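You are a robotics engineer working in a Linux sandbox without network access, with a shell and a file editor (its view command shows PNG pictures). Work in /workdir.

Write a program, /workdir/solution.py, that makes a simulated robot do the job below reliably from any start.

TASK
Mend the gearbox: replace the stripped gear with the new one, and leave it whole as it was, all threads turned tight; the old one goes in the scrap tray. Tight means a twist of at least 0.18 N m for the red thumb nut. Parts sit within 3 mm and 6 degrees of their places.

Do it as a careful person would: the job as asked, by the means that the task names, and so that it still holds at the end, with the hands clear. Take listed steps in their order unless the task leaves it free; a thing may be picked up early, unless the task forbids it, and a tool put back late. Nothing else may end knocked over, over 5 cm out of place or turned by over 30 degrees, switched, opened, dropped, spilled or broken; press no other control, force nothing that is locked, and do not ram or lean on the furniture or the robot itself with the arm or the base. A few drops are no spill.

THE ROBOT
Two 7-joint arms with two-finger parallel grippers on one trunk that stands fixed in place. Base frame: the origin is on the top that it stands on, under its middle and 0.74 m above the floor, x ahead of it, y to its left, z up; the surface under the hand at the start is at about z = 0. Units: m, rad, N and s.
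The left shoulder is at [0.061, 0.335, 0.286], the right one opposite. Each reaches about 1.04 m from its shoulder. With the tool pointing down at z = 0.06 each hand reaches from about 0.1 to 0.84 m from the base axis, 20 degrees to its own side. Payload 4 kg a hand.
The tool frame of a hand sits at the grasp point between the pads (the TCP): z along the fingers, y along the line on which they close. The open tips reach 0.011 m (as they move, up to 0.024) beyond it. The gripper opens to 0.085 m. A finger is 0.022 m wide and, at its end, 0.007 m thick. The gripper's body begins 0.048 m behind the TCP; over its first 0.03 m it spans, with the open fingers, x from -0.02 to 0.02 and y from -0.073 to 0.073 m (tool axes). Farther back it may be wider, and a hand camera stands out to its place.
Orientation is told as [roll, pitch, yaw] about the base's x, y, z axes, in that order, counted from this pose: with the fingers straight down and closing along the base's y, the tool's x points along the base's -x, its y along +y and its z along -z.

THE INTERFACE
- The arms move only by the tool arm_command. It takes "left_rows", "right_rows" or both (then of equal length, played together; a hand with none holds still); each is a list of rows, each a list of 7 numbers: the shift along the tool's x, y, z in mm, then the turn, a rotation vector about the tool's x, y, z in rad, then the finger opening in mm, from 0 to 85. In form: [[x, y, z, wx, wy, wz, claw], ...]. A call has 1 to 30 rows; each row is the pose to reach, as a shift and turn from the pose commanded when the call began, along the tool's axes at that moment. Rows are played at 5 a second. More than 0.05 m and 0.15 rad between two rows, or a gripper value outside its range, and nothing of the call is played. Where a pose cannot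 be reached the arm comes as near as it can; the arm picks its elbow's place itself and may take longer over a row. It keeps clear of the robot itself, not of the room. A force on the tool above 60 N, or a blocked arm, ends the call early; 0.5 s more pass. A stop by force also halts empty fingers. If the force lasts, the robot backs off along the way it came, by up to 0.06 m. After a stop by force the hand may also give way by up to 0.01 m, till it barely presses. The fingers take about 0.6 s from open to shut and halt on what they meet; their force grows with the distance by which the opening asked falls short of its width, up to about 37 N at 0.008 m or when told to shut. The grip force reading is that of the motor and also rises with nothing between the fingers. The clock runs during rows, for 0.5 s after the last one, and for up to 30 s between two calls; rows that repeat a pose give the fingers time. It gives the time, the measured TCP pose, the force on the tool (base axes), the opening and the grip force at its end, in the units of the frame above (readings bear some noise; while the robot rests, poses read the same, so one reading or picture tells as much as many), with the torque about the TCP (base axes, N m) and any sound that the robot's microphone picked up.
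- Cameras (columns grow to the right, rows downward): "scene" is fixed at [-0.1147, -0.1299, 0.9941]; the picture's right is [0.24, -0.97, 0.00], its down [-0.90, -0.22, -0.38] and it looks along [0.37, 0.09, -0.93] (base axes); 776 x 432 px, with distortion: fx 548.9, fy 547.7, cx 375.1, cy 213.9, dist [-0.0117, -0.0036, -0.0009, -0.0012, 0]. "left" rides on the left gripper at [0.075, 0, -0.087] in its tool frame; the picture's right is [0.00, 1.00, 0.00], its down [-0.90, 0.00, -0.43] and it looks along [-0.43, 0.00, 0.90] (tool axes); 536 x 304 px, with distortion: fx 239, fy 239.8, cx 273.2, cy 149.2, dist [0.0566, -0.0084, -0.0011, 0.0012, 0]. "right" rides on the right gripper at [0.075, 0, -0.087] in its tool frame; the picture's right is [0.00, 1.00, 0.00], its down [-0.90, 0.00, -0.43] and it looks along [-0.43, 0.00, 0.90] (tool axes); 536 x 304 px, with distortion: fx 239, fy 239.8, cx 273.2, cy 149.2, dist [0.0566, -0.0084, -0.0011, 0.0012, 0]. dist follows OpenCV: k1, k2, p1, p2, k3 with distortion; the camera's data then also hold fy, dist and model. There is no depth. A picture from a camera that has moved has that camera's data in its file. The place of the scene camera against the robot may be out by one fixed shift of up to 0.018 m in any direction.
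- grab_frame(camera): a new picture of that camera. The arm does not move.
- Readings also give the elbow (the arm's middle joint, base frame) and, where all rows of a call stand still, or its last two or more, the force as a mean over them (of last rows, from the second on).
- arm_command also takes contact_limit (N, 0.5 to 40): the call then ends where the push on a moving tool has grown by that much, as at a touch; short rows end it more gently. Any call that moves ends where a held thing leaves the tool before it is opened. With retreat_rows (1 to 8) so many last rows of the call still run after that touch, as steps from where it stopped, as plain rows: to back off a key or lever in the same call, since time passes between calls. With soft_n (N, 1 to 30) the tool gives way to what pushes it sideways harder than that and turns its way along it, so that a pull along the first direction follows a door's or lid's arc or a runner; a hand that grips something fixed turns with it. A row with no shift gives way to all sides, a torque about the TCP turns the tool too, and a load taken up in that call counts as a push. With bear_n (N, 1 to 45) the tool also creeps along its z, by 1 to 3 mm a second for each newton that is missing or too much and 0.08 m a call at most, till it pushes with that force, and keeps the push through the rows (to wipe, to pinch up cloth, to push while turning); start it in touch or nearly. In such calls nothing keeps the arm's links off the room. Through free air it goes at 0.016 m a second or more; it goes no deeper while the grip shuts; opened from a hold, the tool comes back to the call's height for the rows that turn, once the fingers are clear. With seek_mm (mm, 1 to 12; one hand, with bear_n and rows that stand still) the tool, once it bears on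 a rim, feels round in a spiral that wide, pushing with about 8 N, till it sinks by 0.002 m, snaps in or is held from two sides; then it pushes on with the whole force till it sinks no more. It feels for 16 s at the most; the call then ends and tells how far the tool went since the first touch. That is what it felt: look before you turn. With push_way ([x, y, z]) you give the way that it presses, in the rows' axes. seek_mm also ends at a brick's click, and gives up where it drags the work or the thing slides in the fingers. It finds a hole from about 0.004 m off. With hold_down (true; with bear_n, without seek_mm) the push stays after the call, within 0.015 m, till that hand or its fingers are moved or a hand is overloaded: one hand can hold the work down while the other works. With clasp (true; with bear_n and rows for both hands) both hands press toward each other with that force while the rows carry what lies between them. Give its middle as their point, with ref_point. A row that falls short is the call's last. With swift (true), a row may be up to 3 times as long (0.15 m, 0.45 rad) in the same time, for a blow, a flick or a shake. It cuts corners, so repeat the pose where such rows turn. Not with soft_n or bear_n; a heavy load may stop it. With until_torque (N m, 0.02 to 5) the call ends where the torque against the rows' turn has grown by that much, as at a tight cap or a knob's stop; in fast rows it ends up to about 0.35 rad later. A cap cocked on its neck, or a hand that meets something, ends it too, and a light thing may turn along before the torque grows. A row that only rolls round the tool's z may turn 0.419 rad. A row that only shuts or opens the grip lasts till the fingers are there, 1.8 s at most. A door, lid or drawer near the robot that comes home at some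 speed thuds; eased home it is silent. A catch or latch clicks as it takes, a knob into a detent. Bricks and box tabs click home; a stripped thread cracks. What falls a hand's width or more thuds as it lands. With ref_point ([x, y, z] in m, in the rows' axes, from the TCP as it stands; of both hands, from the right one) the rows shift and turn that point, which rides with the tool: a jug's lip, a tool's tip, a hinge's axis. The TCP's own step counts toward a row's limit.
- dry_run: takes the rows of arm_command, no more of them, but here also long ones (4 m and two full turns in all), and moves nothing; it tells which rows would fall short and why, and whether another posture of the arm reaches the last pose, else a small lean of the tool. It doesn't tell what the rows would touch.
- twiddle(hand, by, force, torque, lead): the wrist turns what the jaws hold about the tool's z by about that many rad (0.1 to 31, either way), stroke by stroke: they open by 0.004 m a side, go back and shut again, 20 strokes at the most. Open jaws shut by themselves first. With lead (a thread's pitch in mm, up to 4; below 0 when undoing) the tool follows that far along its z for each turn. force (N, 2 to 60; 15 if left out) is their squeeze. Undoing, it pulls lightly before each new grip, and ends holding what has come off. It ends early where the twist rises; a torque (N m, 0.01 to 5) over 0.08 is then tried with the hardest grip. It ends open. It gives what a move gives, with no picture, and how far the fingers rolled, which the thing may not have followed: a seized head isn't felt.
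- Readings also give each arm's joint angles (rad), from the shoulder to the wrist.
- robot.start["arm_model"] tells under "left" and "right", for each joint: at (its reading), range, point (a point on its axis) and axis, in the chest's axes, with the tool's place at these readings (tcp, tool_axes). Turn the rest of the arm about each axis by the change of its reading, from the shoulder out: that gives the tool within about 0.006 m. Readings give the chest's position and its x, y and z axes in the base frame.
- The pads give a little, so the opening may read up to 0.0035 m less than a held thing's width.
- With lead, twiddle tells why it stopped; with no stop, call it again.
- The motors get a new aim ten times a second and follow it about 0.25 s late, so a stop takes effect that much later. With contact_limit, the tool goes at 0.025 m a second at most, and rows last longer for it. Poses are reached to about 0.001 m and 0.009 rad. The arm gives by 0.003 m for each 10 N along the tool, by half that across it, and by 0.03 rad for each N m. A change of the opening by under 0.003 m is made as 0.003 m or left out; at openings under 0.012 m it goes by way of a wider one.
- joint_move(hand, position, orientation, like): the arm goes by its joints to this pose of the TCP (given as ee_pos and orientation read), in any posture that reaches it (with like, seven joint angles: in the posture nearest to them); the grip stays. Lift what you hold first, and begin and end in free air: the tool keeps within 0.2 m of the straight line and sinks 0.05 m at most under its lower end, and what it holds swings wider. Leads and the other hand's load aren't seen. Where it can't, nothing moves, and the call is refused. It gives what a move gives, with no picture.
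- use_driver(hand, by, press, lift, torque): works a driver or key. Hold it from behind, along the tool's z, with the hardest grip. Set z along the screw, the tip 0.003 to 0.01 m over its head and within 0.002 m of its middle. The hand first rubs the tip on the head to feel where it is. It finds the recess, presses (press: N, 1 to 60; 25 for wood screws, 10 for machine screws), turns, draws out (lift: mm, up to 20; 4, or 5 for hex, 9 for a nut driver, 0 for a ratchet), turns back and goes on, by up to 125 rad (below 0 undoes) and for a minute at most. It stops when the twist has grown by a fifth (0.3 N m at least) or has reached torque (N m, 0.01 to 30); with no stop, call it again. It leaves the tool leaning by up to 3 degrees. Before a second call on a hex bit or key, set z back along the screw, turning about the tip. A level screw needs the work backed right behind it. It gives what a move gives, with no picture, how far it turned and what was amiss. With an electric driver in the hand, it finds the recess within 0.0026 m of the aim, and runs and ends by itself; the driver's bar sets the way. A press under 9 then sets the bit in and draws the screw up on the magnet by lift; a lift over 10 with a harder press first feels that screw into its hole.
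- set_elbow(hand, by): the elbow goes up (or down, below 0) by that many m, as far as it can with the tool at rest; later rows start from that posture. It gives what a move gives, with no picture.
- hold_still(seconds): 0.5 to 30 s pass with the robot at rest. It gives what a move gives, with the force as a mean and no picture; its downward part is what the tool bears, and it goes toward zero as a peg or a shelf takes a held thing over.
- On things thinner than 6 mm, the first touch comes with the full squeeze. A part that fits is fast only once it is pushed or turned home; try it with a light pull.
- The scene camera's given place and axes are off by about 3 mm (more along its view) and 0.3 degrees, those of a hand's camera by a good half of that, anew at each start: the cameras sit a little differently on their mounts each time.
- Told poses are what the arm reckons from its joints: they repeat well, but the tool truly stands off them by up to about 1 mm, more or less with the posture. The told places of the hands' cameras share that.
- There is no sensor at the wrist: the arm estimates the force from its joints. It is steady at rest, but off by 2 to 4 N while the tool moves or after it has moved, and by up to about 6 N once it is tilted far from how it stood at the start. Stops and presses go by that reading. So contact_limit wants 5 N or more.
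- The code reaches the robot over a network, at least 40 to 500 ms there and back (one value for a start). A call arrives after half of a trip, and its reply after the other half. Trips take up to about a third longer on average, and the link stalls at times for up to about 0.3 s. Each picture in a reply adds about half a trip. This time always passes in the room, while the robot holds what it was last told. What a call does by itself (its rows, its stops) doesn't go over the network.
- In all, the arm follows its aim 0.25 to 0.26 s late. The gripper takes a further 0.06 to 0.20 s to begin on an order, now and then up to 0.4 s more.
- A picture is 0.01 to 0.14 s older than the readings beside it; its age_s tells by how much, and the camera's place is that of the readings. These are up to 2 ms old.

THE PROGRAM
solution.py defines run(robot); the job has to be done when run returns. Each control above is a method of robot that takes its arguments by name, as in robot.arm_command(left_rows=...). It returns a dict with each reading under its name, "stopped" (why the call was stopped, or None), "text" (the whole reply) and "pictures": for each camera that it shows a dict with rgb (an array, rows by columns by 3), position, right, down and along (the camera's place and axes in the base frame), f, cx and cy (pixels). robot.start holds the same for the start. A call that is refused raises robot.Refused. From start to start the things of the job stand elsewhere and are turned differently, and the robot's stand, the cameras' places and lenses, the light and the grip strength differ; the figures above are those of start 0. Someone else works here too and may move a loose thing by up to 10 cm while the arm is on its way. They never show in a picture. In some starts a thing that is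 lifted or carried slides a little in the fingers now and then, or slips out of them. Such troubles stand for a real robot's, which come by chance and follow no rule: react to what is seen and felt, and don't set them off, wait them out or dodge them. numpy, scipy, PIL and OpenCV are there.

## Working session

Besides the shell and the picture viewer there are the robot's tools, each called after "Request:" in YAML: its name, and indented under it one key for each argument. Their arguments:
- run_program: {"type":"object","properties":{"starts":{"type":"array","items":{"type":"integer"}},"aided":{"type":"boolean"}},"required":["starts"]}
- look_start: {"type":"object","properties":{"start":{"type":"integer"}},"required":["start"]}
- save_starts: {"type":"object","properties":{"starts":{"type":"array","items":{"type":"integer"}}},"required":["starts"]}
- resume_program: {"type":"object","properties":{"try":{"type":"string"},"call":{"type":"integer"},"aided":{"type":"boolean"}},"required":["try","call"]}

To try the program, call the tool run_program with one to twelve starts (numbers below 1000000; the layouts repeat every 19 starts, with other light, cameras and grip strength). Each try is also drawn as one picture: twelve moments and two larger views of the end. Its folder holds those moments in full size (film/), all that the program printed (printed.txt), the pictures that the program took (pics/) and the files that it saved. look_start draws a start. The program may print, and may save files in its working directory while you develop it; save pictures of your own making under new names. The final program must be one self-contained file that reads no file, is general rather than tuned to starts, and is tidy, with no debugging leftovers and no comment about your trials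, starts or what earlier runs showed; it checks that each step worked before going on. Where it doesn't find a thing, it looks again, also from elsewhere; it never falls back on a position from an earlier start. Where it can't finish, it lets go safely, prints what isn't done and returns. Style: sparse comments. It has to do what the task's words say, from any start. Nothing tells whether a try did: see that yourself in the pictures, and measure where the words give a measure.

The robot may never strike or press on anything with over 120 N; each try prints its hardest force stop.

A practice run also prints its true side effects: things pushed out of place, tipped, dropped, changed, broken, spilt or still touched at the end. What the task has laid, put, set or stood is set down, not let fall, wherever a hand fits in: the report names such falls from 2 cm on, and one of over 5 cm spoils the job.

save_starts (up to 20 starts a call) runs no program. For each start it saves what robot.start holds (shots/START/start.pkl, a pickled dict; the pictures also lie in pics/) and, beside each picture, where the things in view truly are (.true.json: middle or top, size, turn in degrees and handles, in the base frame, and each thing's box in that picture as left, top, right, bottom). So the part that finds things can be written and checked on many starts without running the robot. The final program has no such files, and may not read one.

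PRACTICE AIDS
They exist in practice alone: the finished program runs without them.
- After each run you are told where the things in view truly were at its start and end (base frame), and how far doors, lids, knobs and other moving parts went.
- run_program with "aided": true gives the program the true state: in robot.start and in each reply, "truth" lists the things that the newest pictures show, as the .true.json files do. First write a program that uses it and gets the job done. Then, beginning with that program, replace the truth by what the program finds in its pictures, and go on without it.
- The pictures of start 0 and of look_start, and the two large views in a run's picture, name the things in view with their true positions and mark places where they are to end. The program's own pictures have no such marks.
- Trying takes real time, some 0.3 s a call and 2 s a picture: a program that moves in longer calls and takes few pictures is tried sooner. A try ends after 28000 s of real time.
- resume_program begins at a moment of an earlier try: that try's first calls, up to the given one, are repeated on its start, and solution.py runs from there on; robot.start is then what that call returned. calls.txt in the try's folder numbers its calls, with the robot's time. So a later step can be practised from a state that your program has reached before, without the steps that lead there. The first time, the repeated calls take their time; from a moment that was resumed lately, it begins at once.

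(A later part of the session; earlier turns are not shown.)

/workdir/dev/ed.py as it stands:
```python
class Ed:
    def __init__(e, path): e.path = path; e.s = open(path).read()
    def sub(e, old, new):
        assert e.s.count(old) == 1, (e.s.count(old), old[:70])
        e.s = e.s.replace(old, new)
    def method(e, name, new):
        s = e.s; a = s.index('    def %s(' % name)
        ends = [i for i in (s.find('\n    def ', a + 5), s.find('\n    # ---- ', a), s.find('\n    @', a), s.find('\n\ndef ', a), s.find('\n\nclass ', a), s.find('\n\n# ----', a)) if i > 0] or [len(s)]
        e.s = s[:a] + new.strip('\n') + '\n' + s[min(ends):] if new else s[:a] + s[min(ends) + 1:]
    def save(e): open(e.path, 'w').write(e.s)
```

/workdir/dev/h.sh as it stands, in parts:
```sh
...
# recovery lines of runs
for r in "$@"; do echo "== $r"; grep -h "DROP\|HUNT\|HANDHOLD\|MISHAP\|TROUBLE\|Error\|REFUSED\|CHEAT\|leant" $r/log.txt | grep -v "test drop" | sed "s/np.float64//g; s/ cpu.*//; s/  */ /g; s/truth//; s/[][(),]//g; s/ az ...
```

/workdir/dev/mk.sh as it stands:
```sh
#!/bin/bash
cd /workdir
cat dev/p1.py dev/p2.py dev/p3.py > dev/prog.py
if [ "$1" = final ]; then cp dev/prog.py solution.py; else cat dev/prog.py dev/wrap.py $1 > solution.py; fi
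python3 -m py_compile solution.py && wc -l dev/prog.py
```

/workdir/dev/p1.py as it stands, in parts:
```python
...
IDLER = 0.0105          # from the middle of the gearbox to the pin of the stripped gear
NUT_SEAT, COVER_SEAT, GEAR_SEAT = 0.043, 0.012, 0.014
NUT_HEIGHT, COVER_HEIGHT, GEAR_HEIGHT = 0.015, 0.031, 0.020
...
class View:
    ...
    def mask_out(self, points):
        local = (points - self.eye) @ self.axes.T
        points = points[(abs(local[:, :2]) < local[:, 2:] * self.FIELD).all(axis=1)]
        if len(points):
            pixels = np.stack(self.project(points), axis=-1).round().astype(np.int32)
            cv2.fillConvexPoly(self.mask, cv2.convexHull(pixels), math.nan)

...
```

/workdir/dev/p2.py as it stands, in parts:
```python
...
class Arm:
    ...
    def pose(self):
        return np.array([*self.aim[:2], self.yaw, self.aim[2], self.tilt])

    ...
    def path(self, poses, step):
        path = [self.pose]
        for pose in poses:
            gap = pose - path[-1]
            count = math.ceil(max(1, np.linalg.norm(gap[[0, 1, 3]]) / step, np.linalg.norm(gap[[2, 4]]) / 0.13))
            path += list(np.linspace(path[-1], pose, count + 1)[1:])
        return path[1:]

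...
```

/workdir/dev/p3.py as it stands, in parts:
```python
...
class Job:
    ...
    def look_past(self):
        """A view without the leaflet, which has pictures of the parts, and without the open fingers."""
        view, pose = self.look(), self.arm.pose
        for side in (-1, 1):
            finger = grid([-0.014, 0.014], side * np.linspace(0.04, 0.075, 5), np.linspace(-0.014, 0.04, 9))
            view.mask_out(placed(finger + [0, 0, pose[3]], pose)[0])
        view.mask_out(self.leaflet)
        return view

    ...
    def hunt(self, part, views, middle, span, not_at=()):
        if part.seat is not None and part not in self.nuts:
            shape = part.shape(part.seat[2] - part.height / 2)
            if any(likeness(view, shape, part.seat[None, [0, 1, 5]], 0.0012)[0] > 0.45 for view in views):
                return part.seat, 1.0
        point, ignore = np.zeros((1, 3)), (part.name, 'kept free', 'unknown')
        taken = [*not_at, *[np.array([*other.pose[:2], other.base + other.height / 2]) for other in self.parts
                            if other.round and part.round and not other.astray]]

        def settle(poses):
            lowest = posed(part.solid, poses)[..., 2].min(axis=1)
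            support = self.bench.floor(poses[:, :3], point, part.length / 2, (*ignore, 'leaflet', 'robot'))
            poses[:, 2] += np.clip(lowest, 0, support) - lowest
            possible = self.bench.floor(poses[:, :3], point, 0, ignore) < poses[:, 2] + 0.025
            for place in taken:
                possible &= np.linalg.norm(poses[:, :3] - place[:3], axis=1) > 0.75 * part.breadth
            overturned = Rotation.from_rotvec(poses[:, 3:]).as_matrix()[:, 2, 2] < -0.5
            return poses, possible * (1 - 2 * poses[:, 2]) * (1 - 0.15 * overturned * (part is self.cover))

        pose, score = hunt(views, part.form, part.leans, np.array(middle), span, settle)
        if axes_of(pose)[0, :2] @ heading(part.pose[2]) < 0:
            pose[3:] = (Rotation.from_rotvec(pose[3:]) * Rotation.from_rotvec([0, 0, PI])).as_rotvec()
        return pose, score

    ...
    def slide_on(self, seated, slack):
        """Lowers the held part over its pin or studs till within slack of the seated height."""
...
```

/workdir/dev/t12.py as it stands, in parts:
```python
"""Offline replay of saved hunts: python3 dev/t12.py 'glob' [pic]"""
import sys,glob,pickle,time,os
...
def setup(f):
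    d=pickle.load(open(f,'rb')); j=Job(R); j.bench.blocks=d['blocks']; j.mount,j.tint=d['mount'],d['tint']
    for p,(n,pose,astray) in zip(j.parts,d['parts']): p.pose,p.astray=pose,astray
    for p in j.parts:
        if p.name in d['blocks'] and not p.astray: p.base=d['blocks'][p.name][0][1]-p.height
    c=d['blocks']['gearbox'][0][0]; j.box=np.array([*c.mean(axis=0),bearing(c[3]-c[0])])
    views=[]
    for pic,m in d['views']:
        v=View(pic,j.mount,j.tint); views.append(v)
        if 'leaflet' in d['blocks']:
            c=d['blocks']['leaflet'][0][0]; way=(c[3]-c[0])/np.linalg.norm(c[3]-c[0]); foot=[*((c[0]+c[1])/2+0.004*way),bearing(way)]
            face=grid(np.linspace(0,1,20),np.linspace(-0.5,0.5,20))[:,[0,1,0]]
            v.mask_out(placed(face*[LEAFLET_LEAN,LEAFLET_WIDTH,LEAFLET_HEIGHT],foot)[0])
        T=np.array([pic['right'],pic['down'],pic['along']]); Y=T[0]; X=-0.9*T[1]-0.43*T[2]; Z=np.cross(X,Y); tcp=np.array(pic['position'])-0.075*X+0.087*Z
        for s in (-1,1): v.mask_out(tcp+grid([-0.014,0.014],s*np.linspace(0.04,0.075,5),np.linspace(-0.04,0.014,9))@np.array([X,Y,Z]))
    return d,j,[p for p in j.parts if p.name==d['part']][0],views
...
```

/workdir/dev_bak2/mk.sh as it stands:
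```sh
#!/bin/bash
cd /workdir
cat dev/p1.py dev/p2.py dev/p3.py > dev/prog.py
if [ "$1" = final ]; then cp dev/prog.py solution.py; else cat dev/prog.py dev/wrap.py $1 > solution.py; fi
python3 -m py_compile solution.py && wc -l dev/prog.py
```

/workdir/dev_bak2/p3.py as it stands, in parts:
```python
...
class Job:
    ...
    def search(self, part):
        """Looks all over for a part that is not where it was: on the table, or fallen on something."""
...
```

View /workdir/runs/042_start13/film.png

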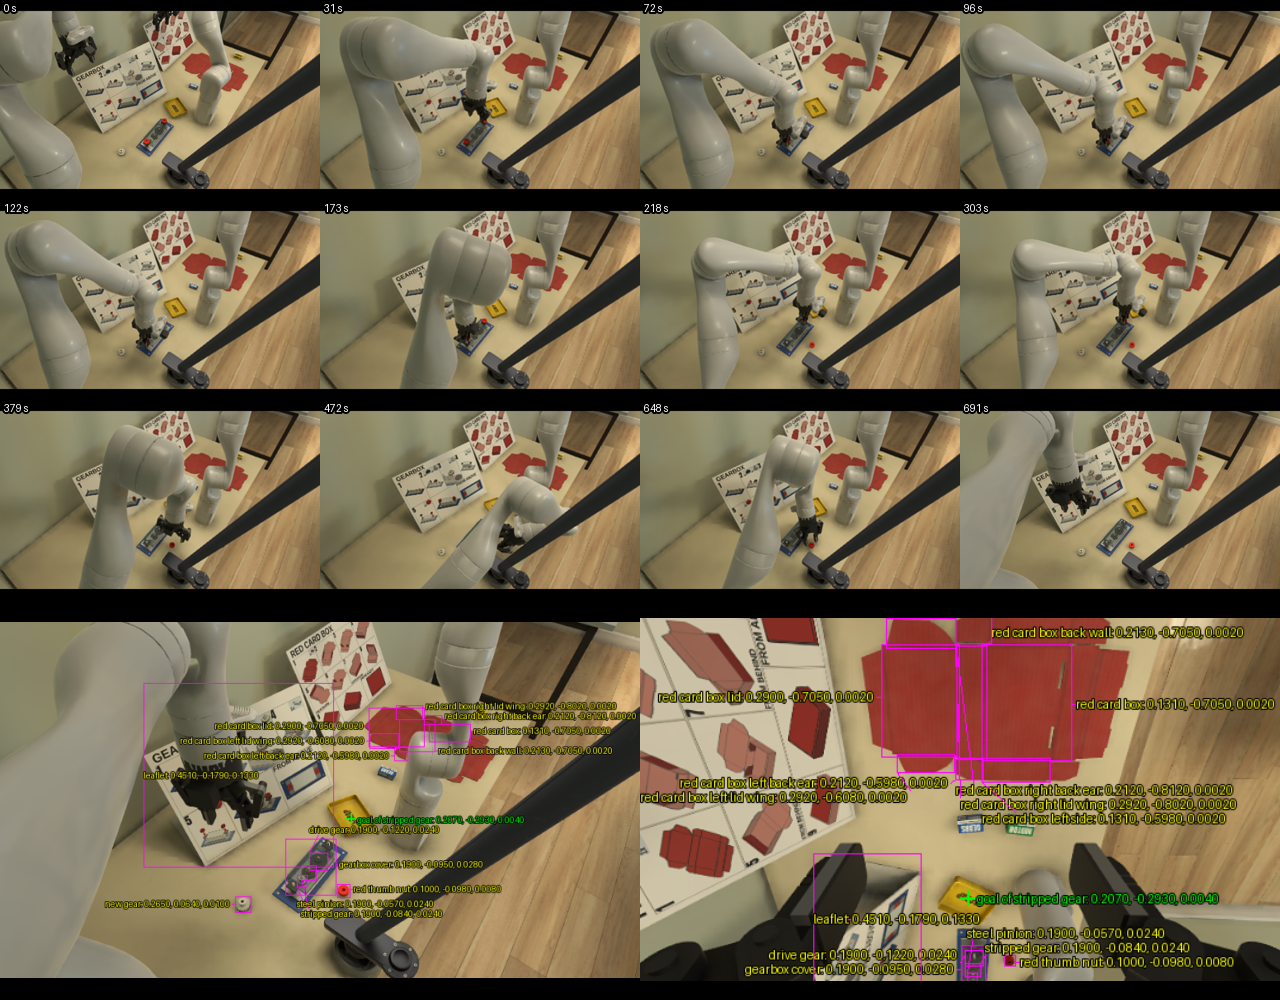

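```bash
cd /workdir; grep -n -B16 -A6 "MISHAP the cover does not go on" runs/042_start7/log.txt | sed 's/np.float64//g' | cut -c1-230; grep -l "cover does not go on" runs/*/log.txt; grep -c "slide_on.* 0.002 ->" runs/0[2-4]*/log.txt | grep -v ":0" | wc -l
```

```text
174-[391 722] HUNT near cover [ 0.1742 -0.2762  0.017 ] lean 3 az 78 score 0.84 truth [([0.175, -0.275, 0.016], -12.0, 0)] err [-0.8 -1.2  1. ] cpu 3.5
175-[391 722] set_right cover -> None  cpu 9.7
176-[393 730] travel [ 0.1742 -0.2762  2.9333  0.0755  0.    ] top 0.248 elbow [0.0491, -0.02, 0.5189] j [-0.473, 1.138, -0.89]
177-[394 730]   fit dark z 0.0310 [ 0.1743 -0.2757  2.9333] score 1.05 moved [0.1 0.6] [('gearbox', [-0.7, -0.7], 0.016, -12.0, 0)]
178-[396 735]   cmd {'contact_limit': 10} [0.1739, -0.2759, 0.03] 2.937 f [-0.6, -2.1, -0.7] tz -0.09 w 0.07 
179-[396 735] lower 0.0305 -> -0.0005000000000000004  cpu 0.0
180-[397 737] pick cover -> None (array([ 0.1741, -0.2758,  2.9352,  0.0304,  0.    ]), 0.0547) cpu 0.6
181-[400 746]   cmd {'contact_limit': 10} [0.1407, -0.0445, 0.0924] 1.569 f [-0.9, -1.4, -1.1] tz -0.04 w 0.0547 
182-[400 746] lower 0.0925 -> -0.00010000000000000286  cpu 0.0
183-[400 746] travel [ 0.1398 -0.0449  1.5701  0.0925  0.    ] top 0.107 elbow [0.0841, 0.1319, 0.6559] j [-0.143, 0.63, 0.36]
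184-[401 746]   fit dark z 0.0929 [ 0.1413 -0.0447  1.569 ] score 0.33 moved [ 0.6 -0.2] [('gearbox', [0.3, 0.3], 0.074, -90.0, 0)]
185-[402 747] hold_over [ 0.1398 -0.0449  1.5701] 0.012 0.044 -> [ 0.1398 -0.0447  1.5701  0.0425  0.    ] [-0.0002  0.     -0.0305] cpu 0.2
186-[403 751]   cmd {'contact_limit': 8} [0.1405, -0.0443, 0.0462] 1.569 f [0.1, -0.3, -0.6] tz -0.1 w 0.0547 stopped in row 16 (left hand): the force on the tool changed by as much as was asked; the commanded pose now lies on the
187-[404 752]   cmd {'contact_limit': 8} [0.1404, -0.0453, 0.046] 1.569 f [-1.5, -0.7, 0.0] tz -0.09 w 0.0547 stopped in row 3 (left hand): the force on the tool changed by as much as was asked; the commanded pose now lies on the 
188-[404 752] lower 0.042499999999999996 -> 0.003500000000000003  cpu 0.0
189-[405 769]   cmd {'bear_n': 8, 'seek_mm': 3} [0.1406, -0.0442, 0.0454] 1.575 f [-12.1, -1.2, 6.9] tz -0.31 w 0.0551 the left tool went since the first touch: [0.0003, 0.0013, -0.001]
190:[405 769] MISHAP the cover does not go on
191-[406 770] MISHAP the hand did not get where it was sent
192-[408 772] free_place cover -> [ 0.175  -0.205   2.8798]  cpu 0.3
193-[410 778] travel [ 0.1748 -0.205   2.8798  0.0852  0.    ] top 0.107 elbow [0.052, 0.0231, 0.5731] j [-0.405, 0.972, -0.789]
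194-[411 783]   cmd {'contact_limit': 6} [0.1745, -0.2056, 0.0335] 2.878 f [0.3, -2.5, -0.3] tz -0.07 w 0.0551 stopped in row 21 (left hand): the force on the tool changed by as much as was asked; the commanded pose now lies on th
195-[412 785]   cmd {'contact_limit': 6} [0.1747, -0.2056, 0.0335] 2.878 f [0.4, -2.5, 0.6] tz -0.06 w 0.0551 stopped in row 3 (left hand): the force on the tool changed by as much as was asked; the commanded pose now lies on the 
196-[412 785] lower 0.0305 -> 0.0030000000000000027  cpu 0.0
runs/025_start7/log.txt
runs/041_start11/log.txt
runs/042_start7/log.txt
45
```

```bash
cd /workdir; for f in runs/0[2-4]*/log.txt; do grep -h "fit dark z 0.09" $f | sed "s/np.float64//g" | awk -v f=$f '{for(i=1;i<=NF;i++) if($i=="score") printf "%s %s %s\n",$(i+1),substr(f,6,12),$0}' ; done | sed 's/\[[0-9]* [0-9]*\] *fit dark//; s/\[ *0\.[0-9]* *-0\.[0-9]* *[0-9.]* *\] score [0-9.]*//' | sort -n | head -24 | cut -c1-140; echo; for f in runs/0[2-4]*/log.txt; do grep -h "fit dark z 0.09" $f | awk '{for(i=1;i<=NF;i++) if($i=="score") print $(i+1)}'; done | sort -n | awk '{a[NR]=$1} END{print NR, a[int(NR*.25)], a[int(NR/2)], a[int(NR*.75)]}'
```

```text
0.20 021_start6/l  z 0.0930  moved [ 4.  -6.1] [('gearbox', [3.5, -6.1], 0.063, -90.0, 0)]
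0.21 021_start11/  z 0.0928  moved [ 4.3 -7.2] [('gearbox', [4.1, -6.9], 0.063, -90.0, 0)]
0.33 041_start11/  z 0.0930  moved [ 0.8 -0.1] [('gearbox', [1.0, 0.1], 0.073, -90.0, 0)]
0.33 042_start7/l  z 0.0929  moved [ 0.6 -0.2] [('gearbox', [0.3, 0.3], 0.074, -90.0, 0)]
0.37 025_start7/l  z 0.0923  moved [ 1.  -0.9] [('gearbox', [0.5, 0.3], 0.073, -90.0, 1)]
0.41 021_start2/l  z 0.0930  moved [0.1 2. ] [('new gea', [0.0, -7.8], 0.024, -108.0, 0), ('gearbox', [0.0, 1.2], 0.077, -90.0, 0)]
0.44 027_start2/l  z 0.0926  moved [-0.1  0.6] []
0.47 020_start7/l  z 0.0924  moved [0.3 5.5] [('new gea', [-0.1, -4.8], 0.024, 37.0, 0), ('gearbox', [0.9, 0.2], 0.072, -90.0, 1)]
0.48 021_start6/l  z 0.0930  moved [-0.8 10.9] [('new gea', [-1.2, -0.0], 0.024, 25.0, 0), ('gearbox', [-1.2, -3.0], 0.077, -90.0, 0)]
0.49 038_start18/  z 0.0936  moved [-0.5 -0.1] [('gearbox', [-0.7, 0.3], 0.078, -90.0, 0)]
0.49 041_start2/l  z 0.0934  moved [0.1 0.9] [('gearbox', [0.0, 0.9], 0.078, -90.0, 0)]
0.51 038_start16/  z 0.0928  moved [-0.5  0.5] [('new gea', [-1.0, -8.4], 0.024, -180.0, 0), ('gearbox', [-0.0, 1.6], 0.077, -90.0, 0)]
0.52 042_start18/  z 0.0925  moved [-0.1 -0.2] [('gearbox', [-0.8, 0.0], 0.077, -90.0, 0)]
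0.61 042_start7/l  z 0.0918  moved [-0.5  0.1] [('gearbox', [-0.2, 0.6], 0.077, -90.0, 0)]
0.62 025_start11/  z 0.0929  moved [-0.1 -0.5] [('gearbox', [-0.3, -0.5], 0.077, -90.0, 0)]
0.64 021_start15/  z 0.0929  moved [0.  0.9] [('gearbox', [0.2, -0.2], 0.077, -90.0, 0)]
0.64 025_start12/  z 0.0935  moved [-0.4  0.4] [('gearbox', [-0.2, 0.9], 0.078, -91.0, 0)]
0.64 033_start7/l  z 0.0928  moved [-0.5 -0.1] [('gearbox', [-0.4, -0.1], 0.077, -90.0, 0)]
0.64 039_start5/l  z 0.0928  moved [ 0.5 -0.5] [('gearbox', [0.6, 0.6], 0.077, -90.0, 0)]
0.65 020_start5/l  z 0.0929  moved [ 0.7 -0.1] [('gearbox', [0.6, 0.9], 0.077, -90.0, 0)]
0.65 021_start18/  z 0.0925  moved [-0.5  0.6] [('gearbox', [-0.6, -0.1], 0.077, -90.0, 0)]
0.65 041_start12/  z 0.0926  moved [0.4 0.9] [('new gea', [1.0, -8.1], 0.024, -125.0, 0), ('gearbox', [0.0, 0.9], 0.077, -90.0, 0)]
0.66 042_start11/  z 0.0924  moved [ 0.5 -0.1] [('gearbox', [0.5, -0.2], 0.077, -90.0, 0)]
0.67 021_start16/  z 0.0933  moved [-0.3  0.3] [('gearbox', [-0.5, 1.4], 0.078, -90.0, 0)]

65 0.64 0.71 0.81
```

```bash
cd /workdir; for f in runs/02[5-9]*/log.txt runs/0[34]*/log.txt; do grep -h -B1 "\] hold_over" $f | grep "  fit " | awk '{k=$4" "substr($6,1,4); for(i=1;i<=NF;i++) if($i=="score") print k, $(i+1)}'; done | sort | awk '{k=$1" "$2; a[k]=a[k]" "$3} END{for(k in a) print k":"substr(a[k],1,200)}'
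```

```text
red 0.07: 0.40 0.41 0.42 0.42 0.42 0.42 0.43 0.44 0.44 0.45 0.45 0.47 0.49 0.49 0.50 0.50 0.51 0.51 0.51 0.51 0.51 0.52 0.52 0.52 0.52 0.52 0.52 0.53 0.54 0.54 0.54 0.54 0.54 0.54 0.55 0.55 0.57 0.57 0.57 0.59
dark 0.06: 0.64 0.64 0.64 0.65 0.66 0.69 0.69 0.71 0.72 0.73 0.74 0.74 0.74 0.74 0.75 0.77 0.78 0.78 0.79 0.79 0.81 0.82 0.83 0.83 0.84 0.85 0.86 0.87 0.89 0.90 0.94 1.01
dark 0.09: 0.33 0.33 0.37 0.44 0.49 0.49 0.51 0.52 0.61 0.62 0.64 0.64 0.64 0.65 0.66 0.67 0.68 0.70 0.70 0.70 0.71 0.71 0.71 0.72 0.72 0.73 0.76 0.76 0.78 0.80 0.80 0.80
```

```bash
cd /workdir; python3 - <<'E'
import sys; sys.path.insert(0,'dev')
from ed import Ed
e=Ed('dev/p3.py')
e.sub('''        """A view without the leaflet, which has pictures of the parts, and without the open fingers."""''',
'''        """A view without the open fingers, the nuts whose places are known and the leaflet with its pictures."""''')
e.sub("""        view.mask_out(self.leaflet)
""","""        for nut in self.nuts:
            if nut.name in self.bench.blocks and not nut.astray:
                view.mask_out(1.15 * nut.solid + [*nut.pose[:2], nut.base + nut.height / 2])
        view.mask_out(self.leaflet)
""")
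e.sub("""        taken = [*not_at, *[np.array([*other.pose[:2], other.base + other.height / 2]) for other in self.parts
                            if other.round and part.round and not other.astray]]
""","")
e.sub("            for place in taken:\n","            for place in not_at:\n")
e.save()
e=Ed('dev/t12.py')
e.sub("""        T=np.array([pic['right']""","""        for nut in j.nuts:
            if nut.name in d['blocks'] and not nut.astray: v.mask_out(1.15*nut.solid+[*nut.pose[:2],nut.base+nut.height/2])
        T=np.array([pic['right']""")
e.sub("""    views=[]
""","""    views=[]
    j.cover.seat=np.array([*j.box[:2],COVER_SEAT+COVER_HEIGHT/2,0,0,j.box[2]]); j.old_gear.seat=np.array([j.box[0],j.box[1]+IDLER,GEAR_SEAT+GEAR_HEIGHT/2,0,0,0])
""")
e.save()
E
dev/mk.sh; time python3 dev/t12.py '042_start13/hunt0[123]' '041_start[39]/hunt*' '041_start1[147]/hunt*' '039_*/hunt*' > /tmp/o.txt; wc -l /tmp/o.txt; python3 - <<'E'
import re
for l in open('/tmp/o.txt'):
    m=re.search(r'lean +(\d+) \( *(-?\d+)\) err \[(.*)\] score ([\d.]+) \(was ([\d.]+)',l)
    e=[float(x) for x in m[3].split()]
    if abs(float(m[4])-float(m[5]))>0.1 or '042_13' in l: print(l.strip())
E
```

```text
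1532 dev/prog.py
132 /tmp/o.txt
041_11 09 wide stripped g lean   0 (  0) err [ 0.1 -0.6  0. ] score 1.00 (was 0.86) 0.0s
041_11 10 near stripped g lean   0 (  0) err [ 0.1 -0.6  0. ] score 1.00 (was 0.88) 0.0s
041_11 11 near stripped g lean   0 (  0) err [ 0.1 -0.6  0. ] score 1.00 (was 0.87) 0.0s
041_11 12 near stripped g lean   0 (  0) err [ 0.1 -0.6  0. ] score 1.00 (was 0.89) 0.0s
041_14 07 wide stripped g lean   0 (  0) err [-0.4 -0.8  0. ] score 1.00 (was 0.80) 0.0s
041_14 08 near stripped g lean   0 (  0) err [-0.4 -0.8  0. ] score 1.00 (was 0.87) 0.0s
041_14 09 near stripped g lean   0 (  0) err [-0.4 -0.8  0. ] score 1.00 (was 0.87) 0.0s
041_14 10 near stripped g lean   0 (  0) err [-0.4 -0.8  0. ] score 1.00 (was 0.89) 0.0s
042_13 01 wide second nut lean 124 (  0) err [169.2 167.8   6.6] score 0.35 (was 1.01) 2.3s
042_13 02 near second nut lean  61 (  0) err [26.8  2.9 19.1] score 0.05 (was 0.74) 1.5s
042_13 03 near second nut lean  24 (  0) err [ 8.2 11.6  1.8] score 0.03 (was 0.72) 1.5s
real	2m34.675s
user	5m3.451s
sys	0m1.013s
```

```bash
cd /workdir; mkdir -p dev_bak4; cp dev/p1.py dev/p2.py dev/p3.py dev_bak4/; dev/mk.sh final; grep -n "open(\|pickle\|truth\|_log" solution.py; grep -n "#" solution.py | head -40
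```

```text
1532 dev/prog.py
17:# Sizes of the parts.
18:STUD = 0.068            # from the middle of the gearbox to each stud
19:IDLER = 0.0105          # from the middle of the gearbox to the pin of the stripped gear
26:TIP = 0.024             # fingertips beyond the TCP
27:WRIST = 0.31            # wrist behind the TCP
80:# ---------------------------------------------------------------- seeing
196:# One thing to see of a shape. value(view, put, blur) tells how well it shows at each point, put placing the points.
402:# ---------------------------------------------------------------- moving
576:# ---------------------------------------------------------------- keeping clear
679:# ---------------------------------------------------------------- the job
681:# How to get at a part: hand pose, opening, the tilt at which to set it down (None: it is leant over) and cost.
684:# A part in the fingers as it will be set down: its points and the next handhold about the place where it then stands,
685:# that place as seen from the TCP in the hand's level axes, and the hand's tilt and opening for letting go.
806:    # ---- looking
993:    # ---- handling
1210:    # ---- mishaps
1327:    # ---- the threads
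1398:    # ---- the steps
```

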